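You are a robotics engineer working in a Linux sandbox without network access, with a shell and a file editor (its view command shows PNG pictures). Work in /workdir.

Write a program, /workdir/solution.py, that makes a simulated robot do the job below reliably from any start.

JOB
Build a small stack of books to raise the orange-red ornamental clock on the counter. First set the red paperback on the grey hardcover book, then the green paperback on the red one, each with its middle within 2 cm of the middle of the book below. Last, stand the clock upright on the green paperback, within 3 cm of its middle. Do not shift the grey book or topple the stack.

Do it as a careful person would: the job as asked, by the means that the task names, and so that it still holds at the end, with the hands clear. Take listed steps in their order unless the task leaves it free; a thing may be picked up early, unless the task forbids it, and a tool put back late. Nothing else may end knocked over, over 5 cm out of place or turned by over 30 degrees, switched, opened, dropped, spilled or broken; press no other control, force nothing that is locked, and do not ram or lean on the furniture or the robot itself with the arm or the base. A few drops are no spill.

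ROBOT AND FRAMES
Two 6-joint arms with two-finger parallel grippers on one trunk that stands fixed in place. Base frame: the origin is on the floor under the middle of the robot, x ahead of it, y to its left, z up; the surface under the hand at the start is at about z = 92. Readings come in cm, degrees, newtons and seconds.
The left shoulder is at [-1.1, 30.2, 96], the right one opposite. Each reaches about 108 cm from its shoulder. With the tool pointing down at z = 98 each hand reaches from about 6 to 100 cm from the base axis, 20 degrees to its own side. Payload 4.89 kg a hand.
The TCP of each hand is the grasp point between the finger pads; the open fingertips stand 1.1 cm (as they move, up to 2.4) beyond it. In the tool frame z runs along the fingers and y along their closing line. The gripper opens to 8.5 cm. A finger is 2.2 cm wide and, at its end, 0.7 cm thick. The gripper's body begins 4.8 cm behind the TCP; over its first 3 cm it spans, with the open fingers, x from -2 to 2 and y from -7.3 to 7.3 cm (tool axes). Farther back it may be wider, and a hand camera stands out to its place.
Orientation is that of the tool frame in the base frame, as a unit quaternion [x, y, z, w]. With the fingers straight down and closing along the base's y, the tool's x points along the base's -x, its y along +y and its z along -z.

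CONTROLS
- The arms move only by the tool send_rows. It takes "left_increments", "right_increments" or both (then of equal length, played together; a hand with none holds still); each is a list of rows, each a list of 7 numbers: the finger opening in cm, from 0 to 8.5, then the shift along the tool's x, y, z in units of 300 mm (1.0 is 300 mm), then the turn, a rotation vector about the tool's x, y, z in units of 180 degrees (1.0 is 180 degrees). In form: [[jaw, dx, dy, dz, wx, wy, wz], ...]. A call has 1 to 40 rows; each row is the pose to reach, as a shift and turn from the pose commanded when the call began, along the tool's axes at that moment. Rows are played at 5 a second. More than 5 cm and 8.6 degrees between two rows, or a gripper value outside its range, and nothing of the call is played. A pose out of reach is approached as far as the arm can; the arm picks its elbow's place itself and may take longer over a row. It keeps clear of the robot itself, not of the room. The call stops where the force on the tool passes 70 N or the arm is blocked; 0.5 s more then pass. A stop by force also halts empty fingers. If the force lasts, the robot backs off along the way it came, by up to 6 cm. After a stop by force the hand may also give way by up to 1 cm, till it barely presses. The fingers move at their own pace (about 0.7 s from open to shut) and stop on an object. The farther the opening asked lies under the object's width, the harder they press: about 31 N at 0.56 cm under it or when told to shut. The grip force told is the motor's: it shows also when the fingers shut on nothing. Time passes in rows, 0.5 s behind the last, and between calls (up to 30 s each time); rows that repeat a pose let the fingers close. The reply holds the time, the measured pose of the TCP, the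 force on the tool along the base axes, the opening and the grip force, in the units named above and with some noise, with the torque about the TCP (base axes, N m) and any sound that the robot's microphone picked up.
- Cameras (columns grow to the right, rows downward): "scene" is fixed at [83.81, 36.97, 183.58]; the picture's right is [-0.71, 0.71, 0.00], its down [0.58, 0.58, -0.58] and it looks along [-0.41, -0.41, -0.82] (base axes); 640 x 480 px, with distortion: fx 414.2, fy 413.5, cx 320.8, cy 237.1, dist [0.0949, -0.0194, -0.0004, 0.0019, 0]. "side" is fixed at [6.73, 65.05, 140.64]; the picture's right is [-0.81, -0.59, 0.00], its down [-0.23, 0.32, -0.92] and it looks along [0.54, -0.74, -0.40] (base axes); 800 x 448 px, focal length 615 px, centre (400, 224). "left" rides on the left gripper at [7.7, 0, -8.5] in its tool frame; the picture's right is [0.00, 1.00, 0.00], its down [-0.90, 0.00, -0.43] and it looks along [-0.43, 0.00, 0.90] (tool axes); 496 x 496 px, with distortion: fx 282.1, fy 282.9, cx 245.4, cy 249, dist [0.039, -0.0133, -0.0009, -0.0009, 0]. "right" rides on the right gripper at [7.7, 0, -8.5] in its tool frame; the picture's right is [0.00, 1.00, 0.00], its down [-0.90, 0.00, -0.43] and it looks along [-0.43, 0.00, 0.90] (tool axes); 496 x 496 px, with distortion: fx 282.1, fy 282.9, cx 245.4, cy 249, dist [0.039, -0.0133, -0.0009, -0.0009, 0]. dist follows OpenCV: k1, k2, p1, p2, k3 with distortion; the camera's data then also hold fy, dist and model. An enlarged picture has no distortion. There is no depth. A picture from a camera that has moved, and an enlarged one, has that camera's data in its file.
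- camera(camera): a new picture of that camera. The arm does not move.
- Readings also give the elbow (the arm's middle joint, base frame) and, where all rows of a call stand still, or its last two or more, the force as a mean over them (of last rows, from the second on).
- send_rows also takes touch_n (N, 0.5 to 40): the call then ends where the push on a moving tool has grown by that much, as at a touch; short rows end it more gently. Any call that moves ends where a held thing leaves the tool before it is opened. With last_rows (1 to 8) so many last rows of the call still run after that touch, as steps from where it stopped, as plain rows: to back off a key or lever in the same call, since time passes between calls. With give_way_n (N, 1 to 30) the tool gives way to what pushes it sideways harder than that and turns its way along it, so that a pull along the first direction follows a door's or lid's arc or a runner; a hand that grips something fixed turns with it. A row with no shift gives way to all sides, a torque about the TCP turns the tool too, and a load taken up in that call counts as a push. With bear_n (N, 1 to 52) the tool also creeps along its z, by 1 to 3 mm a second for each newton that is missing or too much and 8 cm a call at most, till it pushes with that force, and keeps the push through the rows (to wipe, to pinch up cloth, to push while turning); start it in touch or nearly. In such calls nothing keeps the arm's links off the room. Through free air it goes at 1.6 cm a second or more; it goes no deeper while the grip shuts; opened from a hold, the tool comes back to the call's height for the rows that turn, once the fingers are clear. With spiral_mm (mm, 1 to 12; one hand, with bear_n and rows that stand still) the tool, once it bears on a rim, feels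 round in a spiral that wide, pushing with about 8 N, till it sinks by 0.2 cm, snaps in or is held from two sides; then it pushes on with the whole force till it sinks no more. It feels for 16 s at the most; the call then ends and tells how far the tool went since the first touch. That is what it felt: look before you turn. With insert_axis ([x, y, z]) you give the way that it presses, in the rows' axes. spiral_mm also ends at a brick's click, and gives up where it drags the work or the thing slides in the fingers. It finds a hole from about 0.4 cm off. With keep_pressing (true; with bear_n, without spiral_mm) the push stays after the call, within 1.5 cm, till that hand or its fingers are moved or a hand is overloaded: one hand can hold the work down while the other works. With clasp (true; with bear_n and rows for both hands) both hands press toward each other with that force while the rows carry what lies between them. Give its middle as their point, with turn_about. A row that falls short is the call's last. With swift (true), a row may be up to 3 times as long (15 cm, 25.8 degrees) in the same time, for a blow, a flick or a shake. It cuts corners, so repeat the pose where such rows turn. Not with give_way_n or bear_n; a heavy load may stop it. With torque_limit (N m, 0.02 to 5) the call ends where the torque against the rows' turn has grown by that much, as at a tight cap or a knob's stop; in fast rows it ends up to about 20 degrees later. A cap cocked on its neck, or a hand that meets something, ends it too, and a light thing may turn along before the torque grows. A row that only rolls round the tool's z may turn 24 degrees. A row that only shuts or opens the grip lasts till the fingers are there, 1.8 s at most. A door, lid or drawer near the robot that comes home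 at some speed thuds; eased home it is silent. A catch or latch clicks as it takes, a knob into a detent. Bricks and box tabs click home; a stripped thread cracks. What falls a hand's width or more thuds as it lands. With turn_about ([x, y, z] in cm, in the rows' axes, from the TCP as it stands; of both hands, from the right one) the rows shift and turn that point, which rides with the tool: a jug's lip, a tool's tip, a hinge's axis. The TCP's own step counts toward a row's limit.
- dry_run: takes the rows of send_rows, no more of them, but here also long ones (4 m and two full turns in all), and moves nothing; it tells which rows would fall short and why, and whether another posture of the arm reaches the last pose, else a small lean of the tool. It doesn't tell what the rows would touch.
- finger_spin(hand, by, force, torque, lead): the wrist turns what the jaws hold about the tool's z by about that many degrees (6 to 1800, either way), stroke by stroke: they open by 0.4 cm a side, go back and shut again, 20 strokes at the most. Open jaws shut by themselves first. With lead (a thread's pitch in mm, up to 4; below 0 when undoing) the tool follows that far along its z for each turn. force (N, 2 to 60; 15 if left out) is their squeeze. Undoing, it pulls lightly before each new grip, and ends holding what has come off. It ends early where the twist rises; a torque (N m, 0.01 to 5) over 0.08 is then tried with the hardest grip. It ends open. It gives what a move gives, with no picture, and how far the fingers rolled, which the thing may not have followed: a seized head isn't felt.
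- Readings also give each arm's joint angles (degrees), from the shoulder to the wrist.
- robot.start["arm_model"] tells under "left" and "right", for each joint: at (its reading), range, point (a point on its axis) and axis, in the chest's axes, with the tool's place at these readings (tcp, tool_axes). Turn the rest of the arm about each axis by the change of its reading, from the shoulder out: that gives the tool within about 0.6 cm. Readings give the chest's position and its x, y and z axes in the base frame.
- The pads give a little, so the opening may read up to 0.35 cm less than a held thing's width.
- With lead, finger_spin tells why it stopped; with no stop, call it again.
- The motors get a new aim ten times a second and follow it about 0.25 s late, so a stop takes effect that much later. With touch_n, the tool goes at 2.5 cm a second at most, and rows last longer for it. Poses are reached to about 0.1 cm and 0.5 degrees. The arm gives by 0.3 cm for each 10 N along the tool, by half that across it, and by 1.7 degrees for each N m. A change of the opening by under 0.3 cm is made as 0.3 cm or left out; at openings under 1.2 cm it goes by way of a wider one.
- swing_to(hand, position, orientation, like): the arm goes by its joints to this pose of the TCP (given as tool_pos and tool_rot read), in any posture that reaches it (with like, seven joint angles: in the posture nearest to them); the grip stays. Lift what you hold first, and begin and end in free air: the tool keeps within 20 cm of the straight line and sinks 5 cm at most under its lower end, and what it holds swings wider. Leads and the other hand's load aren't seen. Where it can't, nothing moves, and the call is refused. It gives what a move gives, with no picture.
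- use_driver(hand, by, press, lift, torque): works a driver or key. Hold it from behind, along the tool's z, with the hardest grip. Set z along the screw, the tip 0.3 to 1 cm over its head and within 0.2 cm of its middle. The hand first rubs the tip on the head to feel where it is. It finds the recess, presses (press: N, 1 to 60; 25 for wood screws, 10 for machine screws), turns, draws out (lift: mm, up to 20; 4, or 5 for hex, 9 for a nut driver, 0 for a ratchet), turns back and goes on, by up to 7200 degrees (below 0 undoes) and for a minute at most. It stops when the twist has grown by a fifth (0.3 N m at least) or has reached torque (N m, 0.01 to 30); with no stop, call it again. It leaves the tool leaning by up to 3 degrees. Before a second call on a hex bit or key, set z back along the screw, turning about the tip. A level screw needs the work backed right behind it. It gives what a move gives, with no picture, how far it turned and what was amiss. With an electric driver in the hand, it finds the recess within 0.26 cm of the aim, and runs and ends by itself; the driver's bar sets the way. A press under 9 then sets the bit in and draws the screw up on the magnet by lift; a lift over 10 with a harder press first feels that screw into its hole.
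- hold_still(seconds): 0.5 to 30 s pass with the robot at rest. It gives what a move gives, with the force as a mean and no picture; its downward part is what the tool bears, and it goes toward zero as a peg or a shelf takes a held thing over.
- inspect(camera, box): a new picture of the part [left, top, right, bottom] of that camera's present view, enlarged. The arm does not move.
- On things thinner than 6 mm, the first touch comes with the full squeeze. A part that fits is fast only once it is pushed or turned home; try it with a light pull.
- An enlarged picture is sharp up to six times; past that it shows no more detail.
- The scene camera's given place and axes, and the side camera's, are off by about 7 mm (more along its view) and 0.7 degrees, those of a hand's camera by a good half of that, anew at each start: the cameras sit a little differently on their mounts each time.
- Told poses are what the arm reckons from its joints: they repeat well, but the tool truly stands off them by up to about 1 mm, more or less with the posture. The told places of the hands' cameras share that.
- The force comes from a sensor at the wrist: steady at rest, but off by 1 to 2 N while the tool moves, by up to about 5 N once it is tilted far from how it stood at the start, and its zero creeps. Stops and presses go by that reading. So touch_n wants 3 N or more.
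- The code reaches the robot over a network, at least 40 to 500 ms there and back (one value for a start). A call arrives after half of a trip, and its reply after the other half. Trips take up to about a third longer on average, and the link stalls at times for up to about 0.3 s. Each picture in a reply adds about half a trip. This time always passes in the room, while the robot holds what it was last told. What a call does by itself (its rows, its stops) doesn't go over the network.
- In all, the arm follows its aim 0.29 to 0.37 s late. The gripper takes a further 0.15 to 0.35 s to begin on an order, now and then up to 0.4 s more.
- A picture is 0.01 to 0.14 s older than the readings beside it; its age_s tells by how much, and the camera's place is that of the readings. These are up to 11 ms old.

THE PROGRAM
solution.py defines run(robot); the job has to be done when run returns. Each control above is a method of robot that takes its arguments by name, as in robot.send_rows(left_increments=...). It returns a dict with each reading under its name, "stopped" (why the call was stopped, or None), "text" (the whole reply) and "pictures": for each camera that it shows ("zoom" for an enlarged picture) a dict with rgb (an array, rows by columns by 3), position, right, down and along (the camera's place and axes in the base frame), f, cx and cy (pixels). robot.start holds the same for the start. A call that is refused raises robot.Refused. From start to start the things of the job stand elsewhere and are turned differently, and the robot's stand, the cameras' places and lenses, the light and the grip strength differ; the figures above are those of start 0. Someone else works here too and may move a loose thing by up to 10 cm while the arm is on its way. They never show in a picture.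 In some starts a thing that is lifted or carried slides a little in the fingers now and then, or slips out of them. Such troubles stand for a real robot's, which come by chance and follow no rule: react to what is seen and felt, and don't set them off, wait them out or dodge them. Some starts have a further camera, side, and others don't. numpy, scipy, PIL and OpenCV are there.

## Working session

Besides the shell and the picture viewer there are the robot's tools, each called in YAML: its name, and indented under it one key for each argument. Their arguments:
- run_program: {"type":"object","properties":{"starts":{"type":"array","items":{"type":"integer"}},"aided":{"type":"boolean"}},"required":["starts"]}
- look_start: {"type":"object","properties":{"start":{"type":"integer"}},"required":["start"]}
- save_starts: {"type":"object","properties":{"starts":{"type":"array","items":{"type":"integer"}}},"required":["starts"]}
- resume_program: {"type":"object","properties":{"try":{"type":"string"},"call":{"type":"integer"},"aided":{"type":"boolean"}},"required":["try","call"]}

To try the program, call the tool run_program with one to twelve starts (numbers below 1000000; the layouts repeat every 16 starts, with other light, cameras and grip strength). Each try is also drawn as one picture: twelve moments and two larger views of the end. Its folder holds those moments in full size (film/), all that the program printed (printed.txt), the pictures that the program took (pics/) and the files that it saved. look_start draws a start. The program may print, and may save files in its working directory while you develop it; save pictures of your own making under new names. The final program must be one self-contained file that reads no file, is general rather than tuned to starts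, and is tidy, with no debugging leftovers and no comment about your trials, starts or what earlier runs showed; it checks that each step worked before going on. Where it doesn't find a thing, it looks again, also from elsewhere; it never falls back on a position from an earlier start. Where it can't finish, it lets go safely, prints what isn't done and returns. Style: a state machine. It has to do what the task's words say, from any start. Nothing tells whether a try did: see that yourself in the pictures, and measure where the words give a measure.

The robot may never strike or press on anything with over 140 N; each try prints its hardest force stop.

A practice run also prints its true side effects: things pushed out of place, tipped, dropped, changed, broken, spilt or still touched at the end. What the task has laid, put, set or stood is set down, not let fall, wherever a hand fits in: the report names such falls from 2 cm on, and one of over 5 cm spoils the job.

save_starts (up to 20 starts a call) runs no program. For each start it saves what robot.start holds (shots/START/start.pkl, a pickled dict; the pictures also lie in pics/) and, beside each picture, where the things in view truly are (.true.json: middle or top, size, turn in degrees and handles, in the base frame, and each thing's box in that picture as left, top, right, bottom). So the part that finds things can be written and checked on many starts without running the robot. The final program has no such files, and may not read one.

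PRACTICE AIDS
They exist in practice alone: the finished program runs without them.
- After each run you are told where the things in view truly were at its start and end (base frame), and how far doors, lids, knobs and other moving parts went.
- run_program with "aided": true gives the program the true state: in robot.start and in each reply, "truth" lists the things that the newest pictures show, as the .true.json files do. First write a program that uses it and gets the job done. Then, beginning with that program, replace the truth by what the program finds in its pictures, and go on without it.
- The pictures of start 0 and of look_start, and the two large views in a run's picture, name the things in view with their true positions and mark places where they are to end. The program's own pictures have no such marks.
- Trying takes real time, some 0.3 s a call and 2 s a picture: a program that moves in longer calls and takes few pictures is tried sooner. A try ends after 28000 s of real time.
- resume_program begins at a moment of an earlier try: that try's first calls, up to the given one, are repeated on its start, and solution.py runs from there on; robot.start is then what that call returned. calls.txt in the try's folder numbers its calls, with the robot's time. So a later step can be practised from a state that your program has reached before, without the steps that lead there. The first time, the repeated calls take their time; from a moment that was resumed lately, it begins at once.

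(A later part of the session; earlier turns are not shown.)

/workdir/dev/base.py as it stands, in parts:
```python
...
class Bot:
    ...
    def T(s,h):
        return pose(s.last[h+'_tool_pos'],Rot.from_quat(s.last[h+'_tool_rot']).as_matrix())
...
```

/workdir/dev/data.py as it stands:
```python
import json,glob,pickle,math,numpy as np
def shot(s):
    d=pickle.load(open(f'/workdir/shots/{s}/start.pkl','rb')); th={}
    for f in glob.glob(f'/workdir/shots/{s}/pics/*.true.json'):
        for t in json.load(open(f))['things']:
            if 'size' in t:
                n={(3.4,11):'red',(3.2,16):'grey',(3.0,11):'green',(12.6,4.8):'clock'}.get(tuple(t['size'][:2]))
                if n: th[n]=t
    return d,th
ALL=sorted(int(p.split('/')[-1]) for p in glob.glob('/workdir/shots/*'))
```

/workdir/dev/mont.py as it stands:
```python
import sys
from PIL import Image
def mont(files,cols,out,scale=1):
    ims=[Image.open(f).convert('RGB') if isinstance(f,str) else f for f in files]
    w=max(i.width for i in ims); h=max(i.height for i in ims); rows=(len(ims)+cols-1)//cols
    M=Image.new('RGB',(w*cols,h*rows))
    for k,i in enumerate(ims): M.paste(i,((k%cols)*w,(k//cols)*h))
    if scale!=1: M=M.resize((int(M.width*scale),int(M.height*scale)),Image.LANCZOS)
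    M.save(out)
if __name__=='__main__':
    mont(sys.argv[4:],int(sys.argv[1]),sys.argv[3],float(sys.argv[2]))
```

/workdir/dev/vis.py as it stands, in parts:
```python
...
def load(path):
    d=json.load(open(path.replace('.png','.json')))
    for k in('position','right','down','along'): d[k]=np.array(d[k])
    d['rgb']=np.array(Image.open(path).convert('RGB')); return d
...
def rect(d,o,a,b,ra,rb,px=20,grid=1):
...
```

View /tmp/a.png

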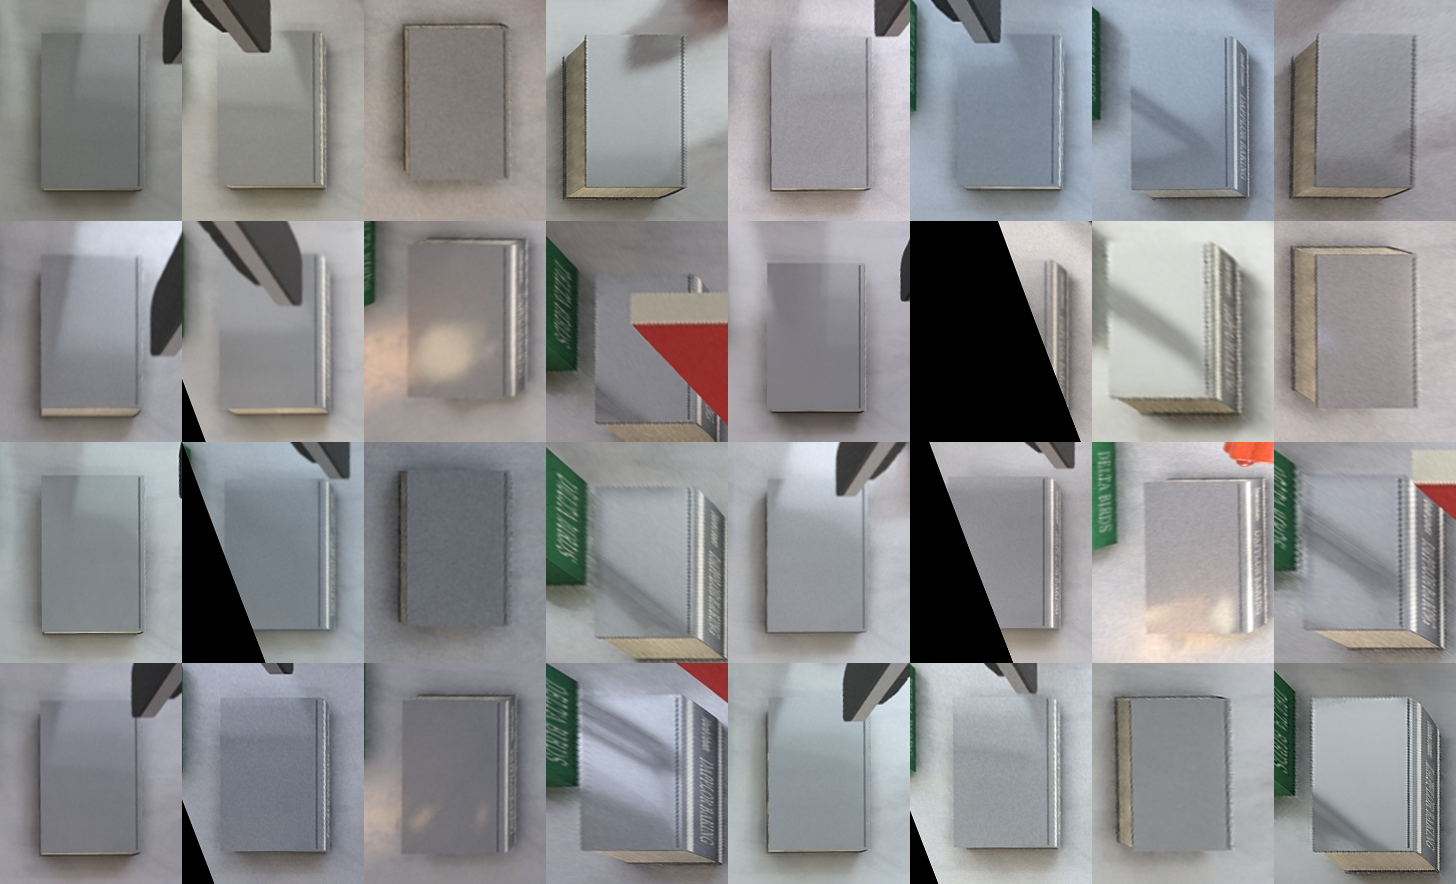

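```bash
cd /workdir/dev; cat > p1_geom.py <<'E'
"""Stack the red and the green paperback on the grey hardcover and stand the clock on top.

Lengths are in cm and angles in degrees; a pose is a 4x4 matrix in the base frame.

The things are found by fitting their outlines to the pictures.  A standing book and the clock
are taken by their thickness with one hand; a lying book is wider than the jaws, so both hands
clasp it.  A state machine looks at the scene after every step and chooses the first step that
is not done yet, which also makes up for things that were moved or have slipped.
"""
import itertools
import math

import cv2
import numpy as np
from scipy.spatial.transform import Rotation

HANDS = ("left", "right")
AHEAD, LEFT, UP = np.eye(3)
COUNTER = 92.0
OPEN = 8.5
CAMERA_PLACE = np.array([7.7, 0.0, -8.5])
CAMERA_AXES = np.column_stack([[0, 1, 0], [-0.9016, 0, -0.4326], [-0.4326, 0, 0.9016]])


# ------------------------------------------------------------------------------------ geometry

def unit(v):
    v = np.asarray(v, float)
    return v / np.maximum(np.linalg.norm(v, axis=-1, keepdims=True), 1e-9)


def level(v):
    """The horizontal part of a vector."""
    return np.asarray(v, float) * [1, 1, 0]


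def sin(degrees):
    return np.sin(np.radians(degrees))


def cos(degrees):
    return np.cos(np.radians(degrees))


def angle(a, b):
    return math.degrees(math.acos(np.clip(unit(a) @ unit(b), -1, 1)))


def turn(axis, degrees):
    return Rotation.from_rotvec(unit(axis) * math.radians(degrees)).as_matrix()


def axes(z, y):
    """The rotation whose z axis is z and whose y axis is nearest to y."""
    z = unit(z)
    y = unit(y - z * (y @ z))
    return np.column_stack([np.cross(y, z), y, z])


def pose(place, rotation):
    result = np.eye(4)
    result[:3, :3] = rotation
    result[:3, 3] = place
    return result


def moved(start, shift):
    return pose(start[:3, 3] + shift, start[:3, :3])


def turned(start, rotation, about):
    return pose(about + rotation @ (start[:3, 3] - about), rotation @ start[:3, :3])


def to_base(frame, points):
    return points @ frame[:3, :3].T + frame[:3, 3]


def to_frame(frame, points):
    return (points - frame[:3, 3]) @ frame[:3, :3]


def apart(a, b):
    """Distance and angle between two poses."""
    trace = np.sum(a[:3, :3] * b[:3, :3])
    return (float(np.linalg.norm(a[:3, 3] - b[:3, 3])),
            math.degrees(math.acos(np.clip((trace - 1) / 2, -1, 1))))


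def line(waypoints, step=2.0, swing=5.0):
    """Poses along straight lines through the waypoints, without the first one."""
    result = []
    for a, b in zip(waypoints, waypoints[1:]):
        distance, rotation = apart(a, b)
        count = max(1, math.ceil(distance / step), math.ceil(rotation / swing))
        share = np.arange(1, count + 1)[:, None] / count
        vector = Rotation.from_matrix(a[:3, :3].T @ b[:3, :3]).as_rotvec()
        part = np.tile(np.eye(4), (count, 1, 1))
        part[:, :3, :3] = a[:3, :3] @ Rotation.from_rotvec(share * vector).as_matrix()
        part[:, :3, 3] = a[:3, 3] + share * (b[:3, 3] - a[:3, 3])
        result.append(part)
    return np.concatenate(result)


def box_distance(frame, half, points):
    """Signed distance of points from a box."""
    beyond = np.abs(to_frame(frame, points)) - half
    return np.linalg.norm(np.maximum(beyond, 0), axis=-1) + np.minimum(beyond.max(-1), 0)


def fingertip(opening):
    """How far the fingertips stand beyond the TCP."""
    return float(np.interp(opening, [0, 3, 5, 6.5, OPEN], [2.4, 2.35, 2.1, 1.8, 1.1]))
E
cat > p2_arm.py <<'E'


# ---------------------------------------------------------------------------------------- arms

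class Arm:
    """Kinematics of one arm (elbow up, wrist down) and its body as a set of balls."""

    TURNING = [0, 1, 3, 4, 5, 6]

    def __init__(self, hand, start):
        model = start["arm_model"][hand]
        points = np.array(model["point"]) + start["chest position"]
        tcp = np.array(model["tcp"]) + start["chest position"]
        joint_axes = np.array(model["axis"])
        self.side = 1.0 if hand == "left" else -1.0
        self.limits = np.array(model["range"], float)[self.TURNING]
        self.base = points[0]
        inward = -self.side * joint_axes[1]
        self.shoulder = (points[1] - self.base) @ inward
        self.elbow = (points[3] - self.base) @ inward
        self.offset = (points[5] - self.base) @ inward
        self.upper = np.linalg.norm(np.cross(points[3] - points[1], inward))
        self.fore = np.linalg.norm(np.cross(points[4] - points[3], inward))
        self.wrist = abs((points[6] - points[5]) @ joint_axes[5])
        self.tool = abs((tcp - points[5]) @ joint_axes[6])

    def _plane(self, heading):
        zero = np.zeros_like(heading)
        out = np.stack([cos(heading), sin(heading), zero], -1)
        return out, self.side * np.stack([sin(heading), -cos(heading), zero], -1)

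    def _chain(self, joints):
        q = [joints[:, [i]] for i in range(6)]
        out, inward = self._plane(-self.side * joints[:, 0])
        elbow = self.base + self.upper * (sin(q[1]) * out + cos(q[1]) * UP)
        wrist = elbow + self.fore * (sin(q[1] + q[2]) * out + cos(q[1] + q[2]) * UP)
        pitch = q[1] + q[2] - q[3]
        link = cos(pitch) * out - sin(pitch) * UP
        z = -(cos(pitch) * UP + sin(pitch) * out) * sin(q[4]) + inward * cos(q[4])
        x = -link * cos(q[5]) + self.side * np.cross(z, link) * sin(q[5])
        tool = np.tile(np.eye(4), (len(joints), 1, 1))
        tool[:, :3, :3] = np.stack([x, np.cross(z, x), z], -1)
        tool[:, :3, 3] = wrist + self.offset * inward + self.wrist * link + self.tool * z
        return inward, elbow, wrist, link, tool

    def poses(self, joints):
        return self._chain(np.atleast_2d(joints))[-1]

    def joints(self, poses):
        """Joint angles for tool poses; nan where a pose is not comfortably in reach."""
        poses = np.asarray(poses).reshape(-1, 4, 4)
        x, z = poses[:, :3, 0], poses[:, :3, 2]
        centre = poses[:, :3, 3] - self.tool * z - self.base
        with np.errstate(invalid="ignore"):
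            aside = np.arcsin(self.offset / np.hypot(centre[:, 0], centre[:, 1]))
            heading = np.degrees(np.arctan2(centre[:, 1], centre[:, 0]) + self.side * aside)
            out, inward = self._plane(heading)
            yaw = np.degrees(np.arccos(np.sum(z * inward, -1)))
            pitch = np.degrees(np.arctan2(-np.sum(z * out, -1), -z[:, 2]))
            link = cos(pitch)[:, None] * out - sin(pitch)[:, None] * UP
            wrist = centre - self.wrist * link
            far, high = np.sum(wrist * out, -1), wrist[:, 2]
            elbow = np.degrees(np.arccos((far ** 2 + high ** 2 - self.upper ** 2 - self.fore ** 2)
                                         / (2 * self.upper * self.fore)))
            lean = np.degrees(np.arctan2(far, high) - np.arctan2(
                self.fore * sin(elbow), self.upper + self.fore * cos(elbow)))
            roll = np.degrees(np.arctan2(self.side * np.sum(x * np.cross(z, link), -1),
                                         -np.sum(x * link, -1)))
            joints = np.stack([-self.side * heading, lean, elbow, lean + elbow - pitch, yaw, roll], -1)
            fine = (np.all((joints > self.limits[:, 0] + 4) & (joints < self.limits[:, 1] - 4), -1)
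                    & (elbow > 14) & (np.abs(yaw - 90) < 68) & (np.degrees(aside) < 50))
        joints[~fine] = np.nan
        return joints

    def follow(self, poses):
        """Joint angles along a path, or None if the arm cannot follow it in one sweep."""
        joints = self.joints(poses)
        if np.isnan(joints).any() or (len(joints) > 1 and np.abs(np.diff(joints, axis=0)).max() > 30):
            return None
        return joints

    @staticmethod
    def gripper(opening):
        """Balls (x, y, z, radius) in the tool frame; the first twelve are the fingers."""
        tip, pad = fingertip(opening), opening / 2
        balls = [(x, s * (pad + 0.35), tip - back, 0.55)
                 for s in (-1, 1) for x in (-0.55, 0.55) for back in (0.55, 1.7, 2.9)]
        for s in (-1, 1):
            balls += [(0, s * (pad + 1.5), tip - 5.3, 1.7), (0, s * (4.3 + 0.13 * opening), -7.5, 1.9)]
        return np.array(balls + [(0, 0, -7.4, 2.6), (0, 0, -11, 4.0), (-3, 0, -10, 2.4),
                                 (8.2, 0, -9.6, 2.2), (5.5, 0, -11.5, 2.0)])

    def balls(self, joints, opening):
        """Centres (pose, ball, 3) and radii of the body: the gripper first, the shoulder last."""
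        inward, elbow, wrist, link, tool = self._chain(np.atleast_2d(joints))
        gripper = self.gripper(opening)
        centres = [np.einsum("nij,bj->nbi", tool[:, :3, :3], gripper[:, :3]) + tool[:, None, :3, 3]]
        radii = [gripper[:, 3]]
        bend = wrist + self.offset * inward
        head = bend + self.wrist * link
        shoulder = self.base + self.shoulder * inward
        limbs = [(head + 10 * tool[:, :3, 2], head - 2 * tool[:, :3, 2], 4.2, 4),
                 (head, bend - link, 4.2, 3),
                 (bend, wrist - inward, 4.3, 4),
                 (wrist + self.elbow * inward, elbow + self.elbow * inward, 4.2, 9),
                 (elbow + 3 * inward, elbow + (self.shoulder + 1) * inward, 6.0, 3),
                 (elbow + self.shoulder * inward, shoulder, 5.5, 8),
                 (shoulder, self.base + 0 * inward, 6.3, 3)]
        for a, b, radius, count in limbs:
            centres.append(a[:, None] + np.linspace(0, 1, count)[:, None] * (b - a)[:, None])
            radii.append(np.full(count, radius))
        return np.concatenate(centres, 1), np.concatenate(radii)
E
cat > p3_vision.py <<'E'


# -------------------------------------------------------------------------------------- shapes

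class Shape:
    """A slab: x runs along its height, y along its width and z through its thickness."""

    def __init__(self, size, tint, faces, spacing):
        self.half = np.array(size) / 2
        self.tint = tint
        self.faces = [np.array(corners, float) for corners, _ in faces]
        self.tinted = np.array([tinted for _, tinted in faces])
        spans = np.array([np.cross(f, np.roll(f, -1, 0)).sum(0) / 2 for f in self.faces])
        self.areas, self.normals = np.linalg.norm(spans, axis=1), unit(spans)
        self.middles = np.array([f.mean(0) for f in self.faces])
        self.vertices = np.concatenate(self.faces)
        self.ends = np.cumsum([0] + [len(f) for f in self.faces])
        self.corners = self.half * np.array(list(itertools.product((-1, 1), repeat=3)))
        points, runs, owners = [], [], []
        for index, face in enumerate(self.faces):
            for a, b in zip(face, np.roll(face, -1, 0)):
                count = max(1, round(np.linalg.norm(b - a) / spacing))
                points += [a + (b - a) * (i + 0.5) / count for i in range(count)]
                runs += [(b - a) / count] * count
                owners += [index] * count
        self.points, self.runs, self.owners = np.array(points), np.array(runs), np.array(owners)

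    def bottom(self, frame):
        return to_base(frame, self.corners)[:, 2].min()

    def top(self, frame):
        return to_base(frame, self.corners)[:, 2].max()


def prism(outline, back, front):
    """Front, back and side faces over a counter-clockwise outline."""
    sides = [[(*a, back), (*b, back), (*b, front), (*a, front)]
             for a, b in zip(outline, outline[1:] + outline[:1])]
    return [[(*p, front) for p in outline], [(*p, back) for p in outline[::-1]]] + sides


def book_shape(size, tint):
    """Both covers and the spine (at -y) carry the tint, the page edges do not."""
    x, y, z = np.array(size) / 2
    faces = prism([(-x, -y), (x, -y), (x, y), (-x, y)], -z, z)
    return Shape(size, tint, [(f, bool(tint) and i < 3) for i, f in enumerate(faces)], 1.8 if tint else 2.6)


def clock_shape():
    """The scalloped case with its white dial, which faces +z."""
    side = [(17.7, 1.3), (17.4, 2.5), (15.8, 3.6), (14.9, 4.9), (13.4, 5.2), (12.3, 6.0), (11.1, 5.6),
            (10.0, 6.0), (8.7, 5.2), (7.3, 5.0), (6.5, 3.9), (4.8, 4.0), (4.1, 6.2), (1.8, 5.6),
            (0.0, 6.2), (0.0, 3.3), (0.8, 2.0)]
    outline = [(18.6, 0.0)] + side + [(height, -width) for height, width in side[::-1]]
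    faces = prism([(height - 9.3, width) for height, width in outline], -2.4, 1.9)
    dial = [(1.45 + 3.8 * cos(a), 3.8 * sin(a), 2.2) for a in range(0, 360, 20)]
    return Shape((18.6, 12.6, 4.8), "red", [(f, True) for f in faces] + [(dial, False)], 2.2)


SHAPES = {"green": book_shape((17.5, 11.0, 3.0), "green"),
          "clock": clock_shape(),
          "red": book_shape((17.5, 11.0, 3.4), "red"),
          "grey": book_shape((23.5, 16.0, 3.2), None)}


# -------------------------------------------------------------------------------------- seeing

class View:
    """One picture with its camera, its colour maps and the robot's body as it stood."""

    def __init__(self, picture, on_hand, balls):
        self.place = np.array(picture["position"], float)
        self.axes = np.column_stack([picture["right"], picture["down"], picture["along"]])
        self.focal = np.array([picture["f"], picture.get("fy", picture["f"])], float)
        self.centre = np.array([picture["cx"], picture["cy"]], float)
        self.dist = np.array(picture.get("dist", np.zeros(5)), float)
        self.error = (0.35, 0.006) if on_hand else (0.8, 0.014)
        centres, radii = balls
        outside = np.linalg.norm(centres - self.place, axis=1) > radii + 0.3
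        self.balls, self.radii = centres[outside] - self.place, radii[outside]
        rgb = cv2.GaussianBlur(np.asarray(picture["rgb"], np.float32)[..., :3], (0, 0), 0.8)
        self.size = np.array(rgb.shape[1::-1])
        log = np.log(rgb + 8)
        cast = (log - log[..., 1:2])[::4, ::4]
        neutral = (np.abs(cast).max(-1) < 0.2) & (rgb[::4, ::4, 1] > 70)
        if neutral.any():
            log -= np.median(cast[neutral], 0)
        red, green, blue = cv2.split(log)
        self.tones = cv2.merge([green, 1.5 * (red - green), 1.5 * (blue - green)])
        self.tints = {"red": np.clip((red - np.maximum(green, blue) - 0.1) / 0.45, 0, 1),
                      "green": np.clip((np.minimum(green - red, 2 * (green - blue)) - 0.08) / 0.3, 0, 1)}

    def project(self, points):
        local = (points - self.place) @ self.axes
        flat = np.clip(local[..., :2] / np.maximum(local[..., 2:], 0.1), -1.6, 1.6)
        x, y = flat[..., 0], flat[..., 1]
        k1, k2, p1, p2, k3 = self.dist
        r = x * x + y * y
        scale = 1 + r * (k1 + r * (k2 + r * k3))
        bent = np.stack([x * scale + 2 * p1 * x * y + p2 * (r + 2 * x * x),
                         y * scale + p1 * (r + 2 * y * y) + 2 * p2 * x * y], -1)
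        return bent * self.focal + self.centre

    def ray(self, pixel):
        matrix = np.array([[self.focal[0], 0, self.centre[0]], [0, self.focal[1], self.centre[1]], [0, 0, 1]])
        x, y = cv2.undistortPoints(np.array([[pixel]], float), matrix, self.dist)[0, 0]
        return unit(self.axes @ [x, y, 1])

    def scale(self, point):
        """Pixels to the cm at a point."""
        return self.focal[0] / max((point - self.place) @ self.axes[:, 2], 5.0)

    def doubt(self, point):
        """How far, in cm at a point, the camera's mounting may put it off."""
        return math.hypot(self.error[0], self.error[1] * np.linalg.norm(point - self.place))

    def sees(self, points, others):
        """Which points are in the picture and hidden neither by the robot nor by the other things."""
        pixels = self.project(points)
        rays = points - self.place
        seen = np.all((pixels > 3) & (pixels < self.size - 4), -1) & (rays @ self.axes[:, 2] > 2)
        length = np.linalg.norm(rays, axis=1, keepdims=True)
        along = (rays / length) @ self.balls.T
        miss = np.sum(self.balls ** 2, 1) - along ** 2
        seen &= ~np.any((along > 0) & (along < length + 0.5) & (miss < (self.radii + 0.35) ** 2), 1)
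        for name, frame in others.items():
            origin, local = to_frame(frame, self.place), rays @ frame[:3, :3] + 1e-9
            a, b = (-SHAPES[name].half - origin) / local, (SHAPES[name].half - origin) / local
            enter, leave = np.minimum(a, b).max(1), np.maximum(a, b).min(1)
            seen &= ~((enter < leave) & (enter > 0) & (enter < 1 - 0.8 / length[:, 0]))
        return seen


def sample(image, pixels):
    flat = pixels.reshape(len(pixels), -1, 2).astype(np.float32)
    values = cv2.remap(image, flat[..., 0], flat[..., 1], cv2.INTER_LINEAR, borderMode=cv2.BORDER_REPLICATE)
    return values.reshape(pixels.shape[:-1] + image.shape[2:])


def outline(shape, frame, view, others):
    """Where a view should show edges of a shape.

    Gives their points, pixels, runs and normals in the picture, and whether each is a border
    of the tint; the normal then points out of the tinted area.
    """
    eye = to_frame(frame, view.place)
    facing = np.sum(shape.normals * (eye - shape.middles), 1) > 0
    vertices = view.project(to_base(frame, shape.vertices))
    origin = np.maximum(vertices.min(0), 0) - 5
    extent = np.minimum(vertices.max(0), view.size) + 5 - origin
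    if extent.min() < 12:
        return None
    labels = np.zeros((2 * extent[::-1]).astype(int), np.uint8)
    drawn = np.round(32 * (vertices - origin)).astype(np.int32)
    for i in np.flatnonzero(facing):
        cv2.fillPoly(labels, [drawn[shape.ends[i]:shape.ends[i + 1]]], 1 if shape.tinted[i] else int(i) + 2, shift=4)
    chosen = facing[shape.owners]
    points = to_base(frame, shape.points[chosen])
    pixels = view.project(points)
    runs = view.project(points + shape.runs[chosen] @ frame[:3, :3].T / 2) - pixels
    normals = unit(runs[:, ::-1] * [1, -1])
    sides = []
    for step in (-1.5, 1.5):
        cell = np.clip(np.round(2 * (pixels + step * normals - origin)).astype(int), 0,
                       np.array(labels.shape[::-1]) - 1)
        sides.append(labels[cell[:, 1], cell[:, 0]])
    border = (sides[0] == 1) != (sides[1] == 1)
    normals[sides[1] == 1] *= -1
    keep = (sides[0] != sides[1]) & (np.linalg.norm(runs, axis=1) > 0.5) & view.sees(points, others)
    if keep.sum() < 4:
        return None
    return points[keep], pixels[keep], runs[keep], normals[keep], border[keep]


def edge_strength(shape, view, pixels, runs, normals, border, steps):
    """Strength, from 0 to 1, of the expected kind of edge at each step along the normals."""
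    along = np.linspace(-0.8, 0.8, 5)[:, None] * runs[:, None, None]
    middle = pixels[:, None, None] + steps[:, None, None] * normals[:, None, None] + along
    across = max(1.0, steps[1] - steps[0]) * normals[:, None, None]
    change = sample(view.tones, middle + across) - sample(view.tones, middle - across)
    contrast = np.linalg.norm(change.mean(2), axis=-1)
    strength = contrast / (contrast + 0.06)
    if shape.tint:
        tint = view.tints[shape.tint]
        fall = (sample(tint, middle - across) - sample(tint, middle + across)).mean(2)
        strength = np.where(border[:, None], np.maximum(fall, 0) / (np.abs(fall) + 0.25), strength)
    return strength


def find_edges(shape, view, edges, shift, reach):
    """Offset in pixels and strength of the best edge within reach pixels of each expected one."""
    _, pixels, runs, normals, border = edges
    steps = np.linspace(-reach, reach, 2 * min(math.ceil(reach), 14) + 1)
    strength = edge_strength(shape, view, pixels + shift, runs, normals, border, steps)
    inner = strength[:, 1:-1]
    peaks = inner * (inner >= strength[:, :-2]) * (inner >= strength[:, 2:])
    best = np.argmax(peaks * np.exp(-0.7 * (steps[1:-1] / reach) ** 2), 1)
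    rows = np.arange(len(best))
    before, at, after = (strength[rows, best + i] for i in range(3))
    nudge = np.clip((after - before) / np.maximum(2 * (2 * at - before - after), 1e-6), -0.5, 0.5)
    return steps[best + 1] + nudge * (steps[1] - steps[0]), peaks[rows, best]


class Fit:
    """A shape's pose fitted to the edges in some views, and how well it agrees with them."""

    RESTING = (50, 50, 1e-3, 1e-3, 1e-3, 200)
    FREE = (50, 50, 20, 40, 40, 200)

    def __init__(self, name, frame, views, others, reach=2.5, freedom=RESTING, freedom_axes=None):
        """freedom: how far, in cm and degrees, the pose may move along and about freedom_axes."""
        self.shape, self.frame, self.views, self.others = SHAPES[name], frame, views, others
        self.basis = np.eye(3) if freedom_axes is None else freedom_axes
        self.spread = np.array(freedom, float) * np.repeat([1, math.pi / 180], 3)
        self.change = np.zeros(6 + 2 * len(views))
        while reach > 0.5:
            self._improve(reach)
            reach *= 0.65
        self._improve(0.5)
        self._improve(0.4)
        self._judge()

    def _edges(self):
        for i, view in enumerate(self.views):
            edges = outline(self.shape, self.frame, view, self.others)
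            if edges:
                yield slice(6 + 2 * i, 8 + 2 * i), view, view.scale(self.frame[:3, 3]), edges

    def _improve(self, reach):
        """One robust least-squares step on the pose and on a small shift of each picture."""
        middle = self.frame[:3, 3]
        prior = np.concatenate([self.spread] + [[view.doubt(middle)] * 2 for view in self.views]) ** -2
        slopes, offsets, weights, widths = [], [], [], []
        for shift, view, scale, edges in self._edges():
            points, pixels, _, normals, border = edges
            span = max(3.0, scale * math.hypot(reach, view.doubt(middle) * min(reach, 2.0)))
            offset, strength = find_edges(self.shape, view, edges, scale * self.change[shift], span)
            push = np.stack([np.sum((view.project(points + 0.01 * a) - pixels) * normals, 1) * 100
                             for a in np.eye(3)], 1)
            slope = np.zeros((len(points), len(prior)))
            slope[:, :3] = push @ self.basis
            slope[:, 3:6] = np.cross(points - middle, push) @ self.basis
            slope[:, shift] = scale * normals
            noise = math.hypot(1.0, 0.12 * scale)
            trust = np.where(border | (self.shape.tint is None), 1.0, 0.4 if reach < 1.2 else 0.05)
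            slopes.append(slope)
            offsets.append(offset)
            weights.append(trust * strength ** 2 / noise ** 2)
            widths.append(np.full(len(points), max(noise, 0.3 * span)))
        if not slopes:
            return
        slopes, offsets, weights, widths = map(np.concatenate, (slopes, offsets, weights, widths))
        weight = weights
        for _ in range(4):
            step = np.linalg.solve(slopes.T @ (weight[:, None] * slopes) + np.diag(prior),
                                   slopes.T @ (weight * offsets) - prior * self.change)
            weight = weights / (1 + ((offsets - slopes @ step) / widths) ** 2) ** 2
        self.change += step
        rotation = Rotation.from_rotvec(self.basis @ step[3:6]).as_matrix()
        self.frame = pose(middle + self.basis @ step[:3], rotation @ self.frame[:3, :3])

    def _judge(self):
        """quality: the share of the expected outline that the pictures show; seen: its length."""
        hits = self.seen = 0.0
        for shift, view, scale, edges in self._edges():
            _, pixels, runs, normals, border = edges
            slack = math.hypot(1.2, 0.15 * scale)
            offset, strength = find_edges(self.shape, view, edges, scale * self.change[shift], 3 * slack)
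            found = np.clip(strength / 0.45, 0, 1) * np.exp(-0.5 * (offset / slack) ** 4)
            if self.shape.tint:
                inside = pixels + scale * self.change[shift] - 2 * slack * normals
                found *= np.where(border, np.clip(2.5 * sample(view.tints[self.shape.tint], inside[:, None])[:, 0], 0, 1), 1)
            length = 2 * np.linalg.norm(runs, axis=1) / scale
            length *= np.where(border | (self.shape.tint is None), 1.0, 0.25)
            astray = np.linalg.norm(self.change[shift]) / view.doubt(self.frame[:3, 3])
            hits += found @ length / (1 + (astray / 4) ** 6)
            self.seen += length.sum()
        self.quality = hits / (self.seen + 4)


def resting_poses(name):
    """The ways a thing can rest on a level top, at the origin."""
    upright, on_edge = axes(AHEAD, -LEFT), turn(AHEAD, 90)
    ways = [np.eye(3), upright, on_edge] + ([turn(AHEAD, 180)] if name == "clock" else [on_edge.T])
    return [pose(UP * (np.abs(way[2]) @ SHAPES[name].half), way) for way in ways]


def blobs(view, tint):
    """Ray and solid angle of each patch of a tint, largest first."""
    mask = cv2.morphologyEx((view.tints[tint] > 0.7).astype(np.uint8), cv2.MORPH_OPEN, np.ones((3, 3)))
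    count, _, stats, middles = cv2.connectedComponentsWithStats(mask)
    order = sorted(range(1, count), key=lambda i: -stats[i, cv2.CC_STAT_AREA])[:6]
    return [(view.ray(middles[i]), stats[i, cv2.CC_STAT_AREA] / view.focal.prod()) for i in order]


def rough_match(shape, frame, view, others):
    """How well a shape covers a patch of its tint in one view, without fitting."""
    edges = outline(shape, frame, view, others)
    if not edges:
        return 0.0
    _, pixels, runs, normals, border = edges
    scale = view.scale(frame[:3, 3])
    probes = pixels[:, None] + scale * np.array([-1.2, -0.5, 0.7, 1.6])[:, None] * normals[:, None]
    length = border * 2 * np.linalg.norm(runs, axis=1) / scale
    return float(length @ (sample(view.tints[shape.tint], probes) @ [0.5, 0.5, -0.5, -0.5]) / (length.sum() + 10))


def tinted_guesses(name, views, others, floor, count=7):
    """The poses on a top at the height floor that best explain the patches of a thing's tint."""
    shape, guesses = SHAPES[name], []
    ways = [turned(way, turn(UP, yaw), way[:3, 3]) for way in resting_poses(name) for yaw in range(0, 360, 20)]
    for view in views:
        for ray, size in blobs(view, shape.tint):
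            distance = (floor + 5 - view.place[2]) / min(ray[2], -1e-3)
            spot = view.place + distance * ray
            if not (12 < size * distance ** 2 < 700 and 10 < spot[0] < 120 and abs(spot[1]) < 130):
                continue
            if any(SHAPES[other].tint == shape.tint and not view.sees(np.array([spot + 20 * ray]), {other: frame})[0]
                   and size * distance ** 2 < 150 for other, frame in others.items()):
                continue
            tried = []
            for way in ways:
                shown = shape.areas * shape.tinted * np.maximum(-(shape.normals @ way[:3, :3].T) @ ray, 0)
                if not 0.5 < shown.sum() / (size * distance ** 2) < 3:
                    continue
                middle = to_base(way, shown @ shape.middles / shown.sum()) + floor * UP
                frame = moved(way, floor * UP + view.place + ray * (middle[2] - view.place[2]) / ray[2] - middle)
                tried.append((rough_match(shape, frame, view, others), frame))
            tried.sort(key=lambda guess: -guess[0])
            guesses += [(match + np.mean([rough_match(shape, frame, v, others) for v in views]), frame)
                        for match, frame in tried[:8]]
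    chosen = []
    for _, frame in sorted(guesses, key=lambda guess: -guess[0]):
        if all(d > 4 or a > 25 for d, a in (apart(frame, other) for other in chosen)):
            chosen.append(frame)
    return chosen[:count]


def plain_guesses(name, views, others, floor, count=5):
    """The poses of a lying book whose top rectangle shows best in the pictures, seen from above."""
    half, cell = SHAPES[name].half, 0.5
    xs, ys = np.arange(5, 125, cell), np.arange(-80, 80, cell)
    grid = np.stack(np.broadcast_arrays(xs[:, None], ys, floor + 2 * half[2]), -1)
    layers = []
    for view in views:
        coarse = grid[::2, ::2]
        seen = view.sees(coarse.reshape(-1, 3), others).reshape(coarse.shape[:2])
        seen = cv2.erode(cv2.resize(seen.astype(np.float32), grid.shape[1::-1]), np.ones((5, 5)))
        top = cv2.GaussianBlur(sample(view.tones[..., 0].copy(), view.project(grid)), (0, 0), 0.7)
        layers.append((np.gradient(top), seen))
    cover = sum(seen for _, seen in layers)
    yaws, ridges = np.arange(0, 180, 5), []
    for yaw in yaws:
        kernel = np.zeros((11, 11), np.float32)
        for t in np.linspace(-5, 5, 21):
            kernel[round(5 + t * cos(yaw)), round(5 + t * sin(yaw))] += 1 / 21
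        total = 0.1
        for (dx, dy), seen in layers:
            contrast = np.abs(cv2.filter2D((dy * cos(yaw) - dx * sin(yaw)).astype(np.float32), -1, kernel))
            total = total + seen * cv2.dilate(contrast / (contrast + 0.025), np.ones((3, 3)))
        ridges.append(total / (cover + 0.5))
    pad, scores = 40, []

    def stripe(ridge, along, across, length, offset):
        cells = np.round((np.linspace(-1, 1, 9)[:, None] * length * along + offset * across) / cell).astype(int) + pad
        return np.mean([ridge[i:i + len(xs) - 2 * pad, j:j + len(ys) - 2 * pad] for i, j in cells], 0)

    for i, yaw in enumerate(yaws):
        u, v = np.array([cos(yaw), sin(yaw)]), np.array([-sin(yaw), cos(yaw)])
        sides = [stripe(ridge, a, b, length - 2, sign * offset) - stripe(ridge, a, b, length - 4, sign * (offset - 4))
                 for ridge, a, b, length, offset in ((ridges[i], u, v, half[0], half[1]),
                                                     (ridges[(i + 18) % 36], v, u, half[1], half[0]))
                 for sign in (-1, 1)]
        scores.append(np.mean(sides, 0) + 0.7 * np.min(sides, 0))
    scores, guesses = np.array(scores), []
    for _ in range(count):
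        k, i, j = np.unravel_index(np.argmax(scores), scores.shape)
        guesses.append(pose([xs[i + pad], ys[j + pad], floor + half[2]], turn(UP, yaws[k])))
        scores[:, max(i - 3, 0):i + 4, max(j - 3, 0):j + 4] = -1
    return guesses


def search(name, views, others, floor):
    """The best fit of a thing resting anywhere on a top at the height floor, or None."""
    guess = tinted_guesses if SHAPES[name].tint else plain_guesses
    fits = [Fit(name, frame, views, others, 3.0 if SHAPES[name].tint else 1.2)
            for frame in guess(name, views, others, floor)]
    return max(fits, key=lambda fit: fit.quality * fit.seen / (fit.seen + 25), default=None)
E
cat > t_vis.py <<'E'
import sys,time
exec(''.join(open(f).read() for f in('p1_geom.py','p2_arm.py','p3_vision.py')))
from data import shot,ALL
def mkviews(d,cams=None):
    arms={h:Arm(h,d) for h in HANDS}
    B=[arms[h].balls(np.array(d[h+'_joint angles'])[Arm.TURNING],d[h+'_grip_width']) for h in HANDS]
    balls=(np.concatenate([b[0][0] for b in B]),np.concatenate([b[1] for b in B]))
    return [View(p,c in HANDS,balls) for c,p in d['pictures'].items() if not cams or c in cams]
def err(n,F,t):
    e=F[:3,3]-t['centre']
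    ax=F[:3,0] if n in('grey','green') else (F[:3,2] if n=='red' else np.cross(UP,F[:3,2]))
    ye=(math.degrees(math.atan2(ax[1],ax[0]))-t['yaw']+90)%180-90
    return e,ye
if __name__=='__main__':
    np.set_printoptions(precision=2,suppress=True,linewidth=170,sign=' ')
    d,_=shot(0); a=Arm('left',d); print(vars(a))
    for h in HANDS:
        a=Arm(h,d); q=np.array([[45.1,1.8,123.6,170.4,125.5,119.7],[-11.5,5.3,99.7,97.3,60.6,-105.7]]); T=a.poses(q); print(T[:,:3,3],a.joints(T))
    for s in ([int(x) for x in sys.argv[1:]] or ALL):
        d,th=shot(s); V=mkviews(d); found={}; out=f'{s:3d} '; t0=time.time()
        for n in SHAPES:
            f=search(n,V,found,92)
            if f is None: out+=f'{n} none | '; continue
            e,ye=err(n,f.frame,th[n]); out+=f'{n} {e[0]:5.1f} {e[1]:5.1f} {e[2]:4.1f} {ye:5.1f} q{f.quality:.2f} {f.seen:3.0f} | '
            if f.quality>0.4: found[n]=f.frame
        print(out,f'{time.time()-t0:.1f}s',flush=True)
E
python3 t_vis.py $(seq 0 15)
```

```text
{'side': 1.0, 'limits': array([[-170.,  170.],
       [ -95.,  112.],
       [   2.,  164.],
       [ -66.,  273.],
       [-170.,  170.],
       [-175.,  175.]]), 'base': array([  5.99,  42.02,  96.01]), 'shoulder': np.float64(13.799669000000003), 'elbow': np.float64(0.698767000000003), 'offset': np.float64(13.395711000000002), 'upper': np.float64(42.49912703808227), 'fore': np.float64(39.202787944971085), 'wrist': np.float64(10.001342000000003), 'tool': np.float64(24.205328)}
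[[  44.78    4.03  108.92]
 [  58.93   26.99  105.94]] [[  45.1    1.8  123.6  170.4  125.5  119.7]
 [ -11.5    5.3   99.7   97.3   60.6 -105.7]]
[[ 44.79  -3.98 108.91]
 [ 58.93 -26.95 105.94]] [[  45.1    1.8  123.6  170.4  125.5  119.7]
 [ -11.5    5.3   99.7   97.3   60.6 -105.7]]
  0 green  -1.1   0.0  0.0   2.2 q0.76 304 | clock   0.4  -0.2  0.0   3.1 q0.63 281 | red   0.5   0.3  0.1   0.0 q0.93 194 | grey  -0.2   0.2  0.0   0.1 q0.79 577 |  1.4s
  1 green  -0.6   0.1 -0.0   2.1 q0.81 286 | clock  -0.4  -0.6 -0.0  -0.6 q0.65 240 | red   0.1   0.1  0.1  -0.1 q0.96 205 | grey  -0.1  -0.2 -0.0  -0.2 q0.84 628 |  1.3s
  2 green  -1.3   0.5  0.0   1.4 q0.75 305 | clock  -0.2   0.2  0.0   2.6 q0.47 272 | red  -0.0   0.4  0.1  -0.6 q0.88 249 | grey  -0.2  -0.0 -0.0  -0.4 q0.78 604 |  1.2s
  3 green  -1.1  -1.1 -0.0   1.4 q0.66 295 | clock   0.3  -0.8 -0.0  -0.8 q0.68 341 | red   0.2  -0.7  0.0  -0.8 q0.93 207 | grey  -0.3  -0.8  0.0  -0.2 q0.82 611 |  1.4s
  4 green  -0.8   0.1 -0.0   1.9 q0.73 229 | clock   1.4  -0.0 -0.0  -0.9 q0.66 197 | red   0.4  -0.1  0.1  -1.0 q0.73 223 | grey   0.0  -0.1 -0.0   0.1 q0.81 534 |  1.3s
  5 green  -1.0  -0.1  0.0   1.7 q0.74 205 | clock   0.2  -0.1  0.0  -0.2 q0.68 250 | red  -0.0   0.2  0.1  -0.2 q0.95 149 | grey  -0.3   0.0 -0.0   0.2 q0.83 517 |  1.1s
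  6 green  -1.5   0.1 -0.0   1.9 q0.73 212 | clock  -0.7  -0.2  0.0  -1.6 q0.60 234 | red  11.4  63.4 14.4  53.1 q0.37 130 | grey  -0.5   0.4 -0.0   0.1 q0.69 461 |  1.0s
  7 green  -0.0   0.1 -0.0   2.6 q0.77 223 | clock   0.2  -0.1  0.0  -2.3 q0.57 258 | red   0.4   0.5  0.1   0.7 q0.92 154 | grey   0.4   0.9 -0.0  -0.1 q0.78 520 |  1.1s
  8 green  -0.9  -0.0 -0.0   2.0 q0.75 237 | clock  -0.5  -0.4 -0.0   0.1 q0.68 269 | red   0.5   0.1  0.1   0.0 q0.93 197 | grey  -0.2   0.4 -0.0   0.4 q0.78 488 |  1.2s
  9 green  -1.1   0.5  0.0   2.0 q0.70 208 | clock   0.0  -0.0 -0.0  -0.2 q0.56 271 | red  -0.1   0.2  0.0   0.5 q0.91 196 | grey  -0.3   0.2 -0.0   0.2 q0.74 522 |  1.1s
 10 green  -0.2  -0.1 -0.0   1.9 q0.80 228 | clock  -0.7  -0.1 -0.0  -0.3 q0.58 262 | red  -0.3   0.1  0.1  -0.6 q0.90 191 | grey   0.4   0.4  0.0  -0.3 q0.82 532 |  1.1s
 11 green  -1.2   0.0 -0.0   2.3 q0.78 204 | clock  -0.0   0.3 -0.0  -1.2 q0.62 245 | red   0.2  -0.2  0.1  -1.4 q0.87 128 | grey  -0.1   0.0 -0.0   0.1 q0.88 573 |  1.1s
 12 green  -1.3  -0.1 -0.0   2.1 q0.80 254 | clock  -0.4   0.4 -0.0   2.5 q0.65 232 | red   0.0   0.5  0.1   0.2 q0.94 209 | grey  -0.2  -0.1  0.0   0.1 q0.81 568 |  1.3s
 13 green  -1.0  -0.1 -0.0   1.5 q0.69 298 | clock  -0.1   0.2 -0.0   0.9 q0.70 262 | red   0.4   0.3  0.0  -0.3 q0.97 208 | grey  -0.2   0.4 -0.0  -0.1 q0.82 488 |  1.3s
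 14 green  -1.3  -0.1  0.0   1.7 q0.76 331 | clock   0.0   0.0 -0.0  -0.6 q0.66 261 | red  -0.0   0.0  0.1   0.1 q0.93 211 | grey  -0.5   0.7  0.0  -0.0 q0.83 611 |  1.2s
 15 green  -0.9  -0.0 -0.0   1.9 q0.78 233 | clock   0.4   0.1 -0.0  -1.7 q0.71 208 | red   0.1  -0.0  0.1  -0.6 q0.93 195 | grey  -0.4  -0.3 -0.0   0.0 q0.80 624 |  1.4s
```

```bash
cd /workdir/dev; python3 - <<'E'
from vis import *; from data import *
from mont import mont
ims=[]
for s in (0,3,12):
    d,th=shot(s)
    for cam in('left','scene','side'):
        ims.append(rect(d['pictures'][cam],np.array(th['green']['centre'])+[0,0,1.5],[1,0,0],[0,1,0],(-13,13),(-9,9),17,1))
mont(ims,3,'/tmp/a.png')
E
```

```text
(no output)
```

View /tmp/a.png

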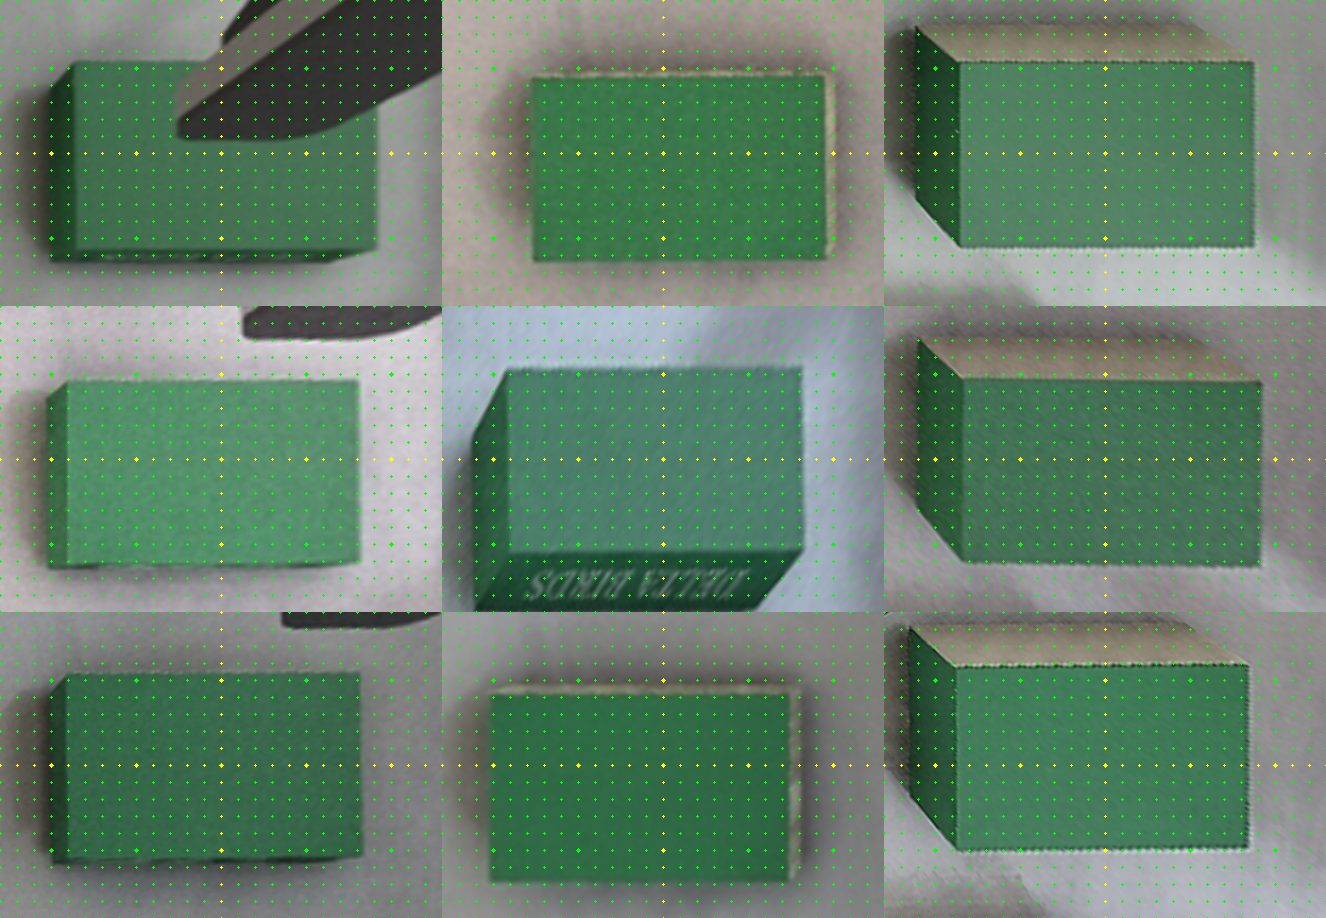

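```bash
cd /workdir/dev; python3 - <<'E'
s=open('p3_vision.py').read()
s=s.replace('"""Both covers and the spine (at -y) carry the tint, the page edges do not."""','"""The covers, the spine (at -y) and the tail (at -x) carry the tint, the other edges do not."""')
s=s.replace("bool(tint) and i < 3)","bool(tint) and i not in (3, 4))")
s=s.replace("""    upright, on_edge = axes(AHEAD, -LEFT), turn(AHEAD, 90)
    ways = [np.eye(3), upright, on_edge] + ([turn(AHEAD, 180)] if name == "clock" else [on_edge.T])
""","""    ways = [axes(AHEAD, -LEFT)] + [turn(AHEAD, roll) for roll in (0, 90, 180, 270)]
""")
open('p3_vision.py','w').write(s)
E
cat > draw.py <<'E'
def draw_fit(fit,pics,size=300):
    from PIL import Image
    ims=[]
    for shift,view,scale,edges in fit._edges():
        rgb=pics[fit.views.index(view)]
        _,px,runs,nrm,border=edges; px=px+scale*fit.change[shift]
        c=view.project(fit.frame[:3,3]); R=scale*(np.linalg.norm(fit.shape.half)+3); k=size/(2*R)
        M=np.array([[k,0,-k*(c[0]-R)],[0,k,-k*(c[1]-R)]]); im=cv2.warpAffine(rgb,M,(size,size),flags=cv2.INTER_CUBIC)
        slack=math.hypot(1.2,0.15*scale)
        off,st=find_edges(fit.shape,view,edges,scale*fit.change[shift],3*slack)
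        for p,r,n,b,o,s_ in zip(px,runs,nrm,border,off,st):
            a=M@np.r_[p-r*.8,1]; e=M@np.r_[p+r*.8,1]
            good=abs(o)<slack and s_>0.3
            cv2.line(im,tuple(a.round().astype(int)),tuple(e.round().astype(int)),((0,255,0) if b else (0,255,255)) if good else (0,0,255),1)
        ims.append(Image.fromarray(im))
    return ims
E
python3 - <<'E'
import sys; sys.argv=['x']
exec(open('t_vis.py').read().split("if __name__")[0]); exec(open('draw.py').read())
from mont import mont
ims=[]
for s in (0,2,7,9,10):
    d,th=shot(s); V=mkviews(d); f=search('clock',V,{},92); ims+=draw_fit(f,[p['rgb'] for p in d['pictures'].values()],280)[:4]; print(f.quality,search('green',V,{},92).quality)
mont(ims,5,'/tmp/a.png')
E
```

```text
0.6327719566884873 0.9334591972467738
0.46606357765912365 0.9580850842240608
0.5721699197718877 0.9400153265054326
0.5556394199423164 0.9259231142979567
0.5846738271855584 0.945351520805193
```

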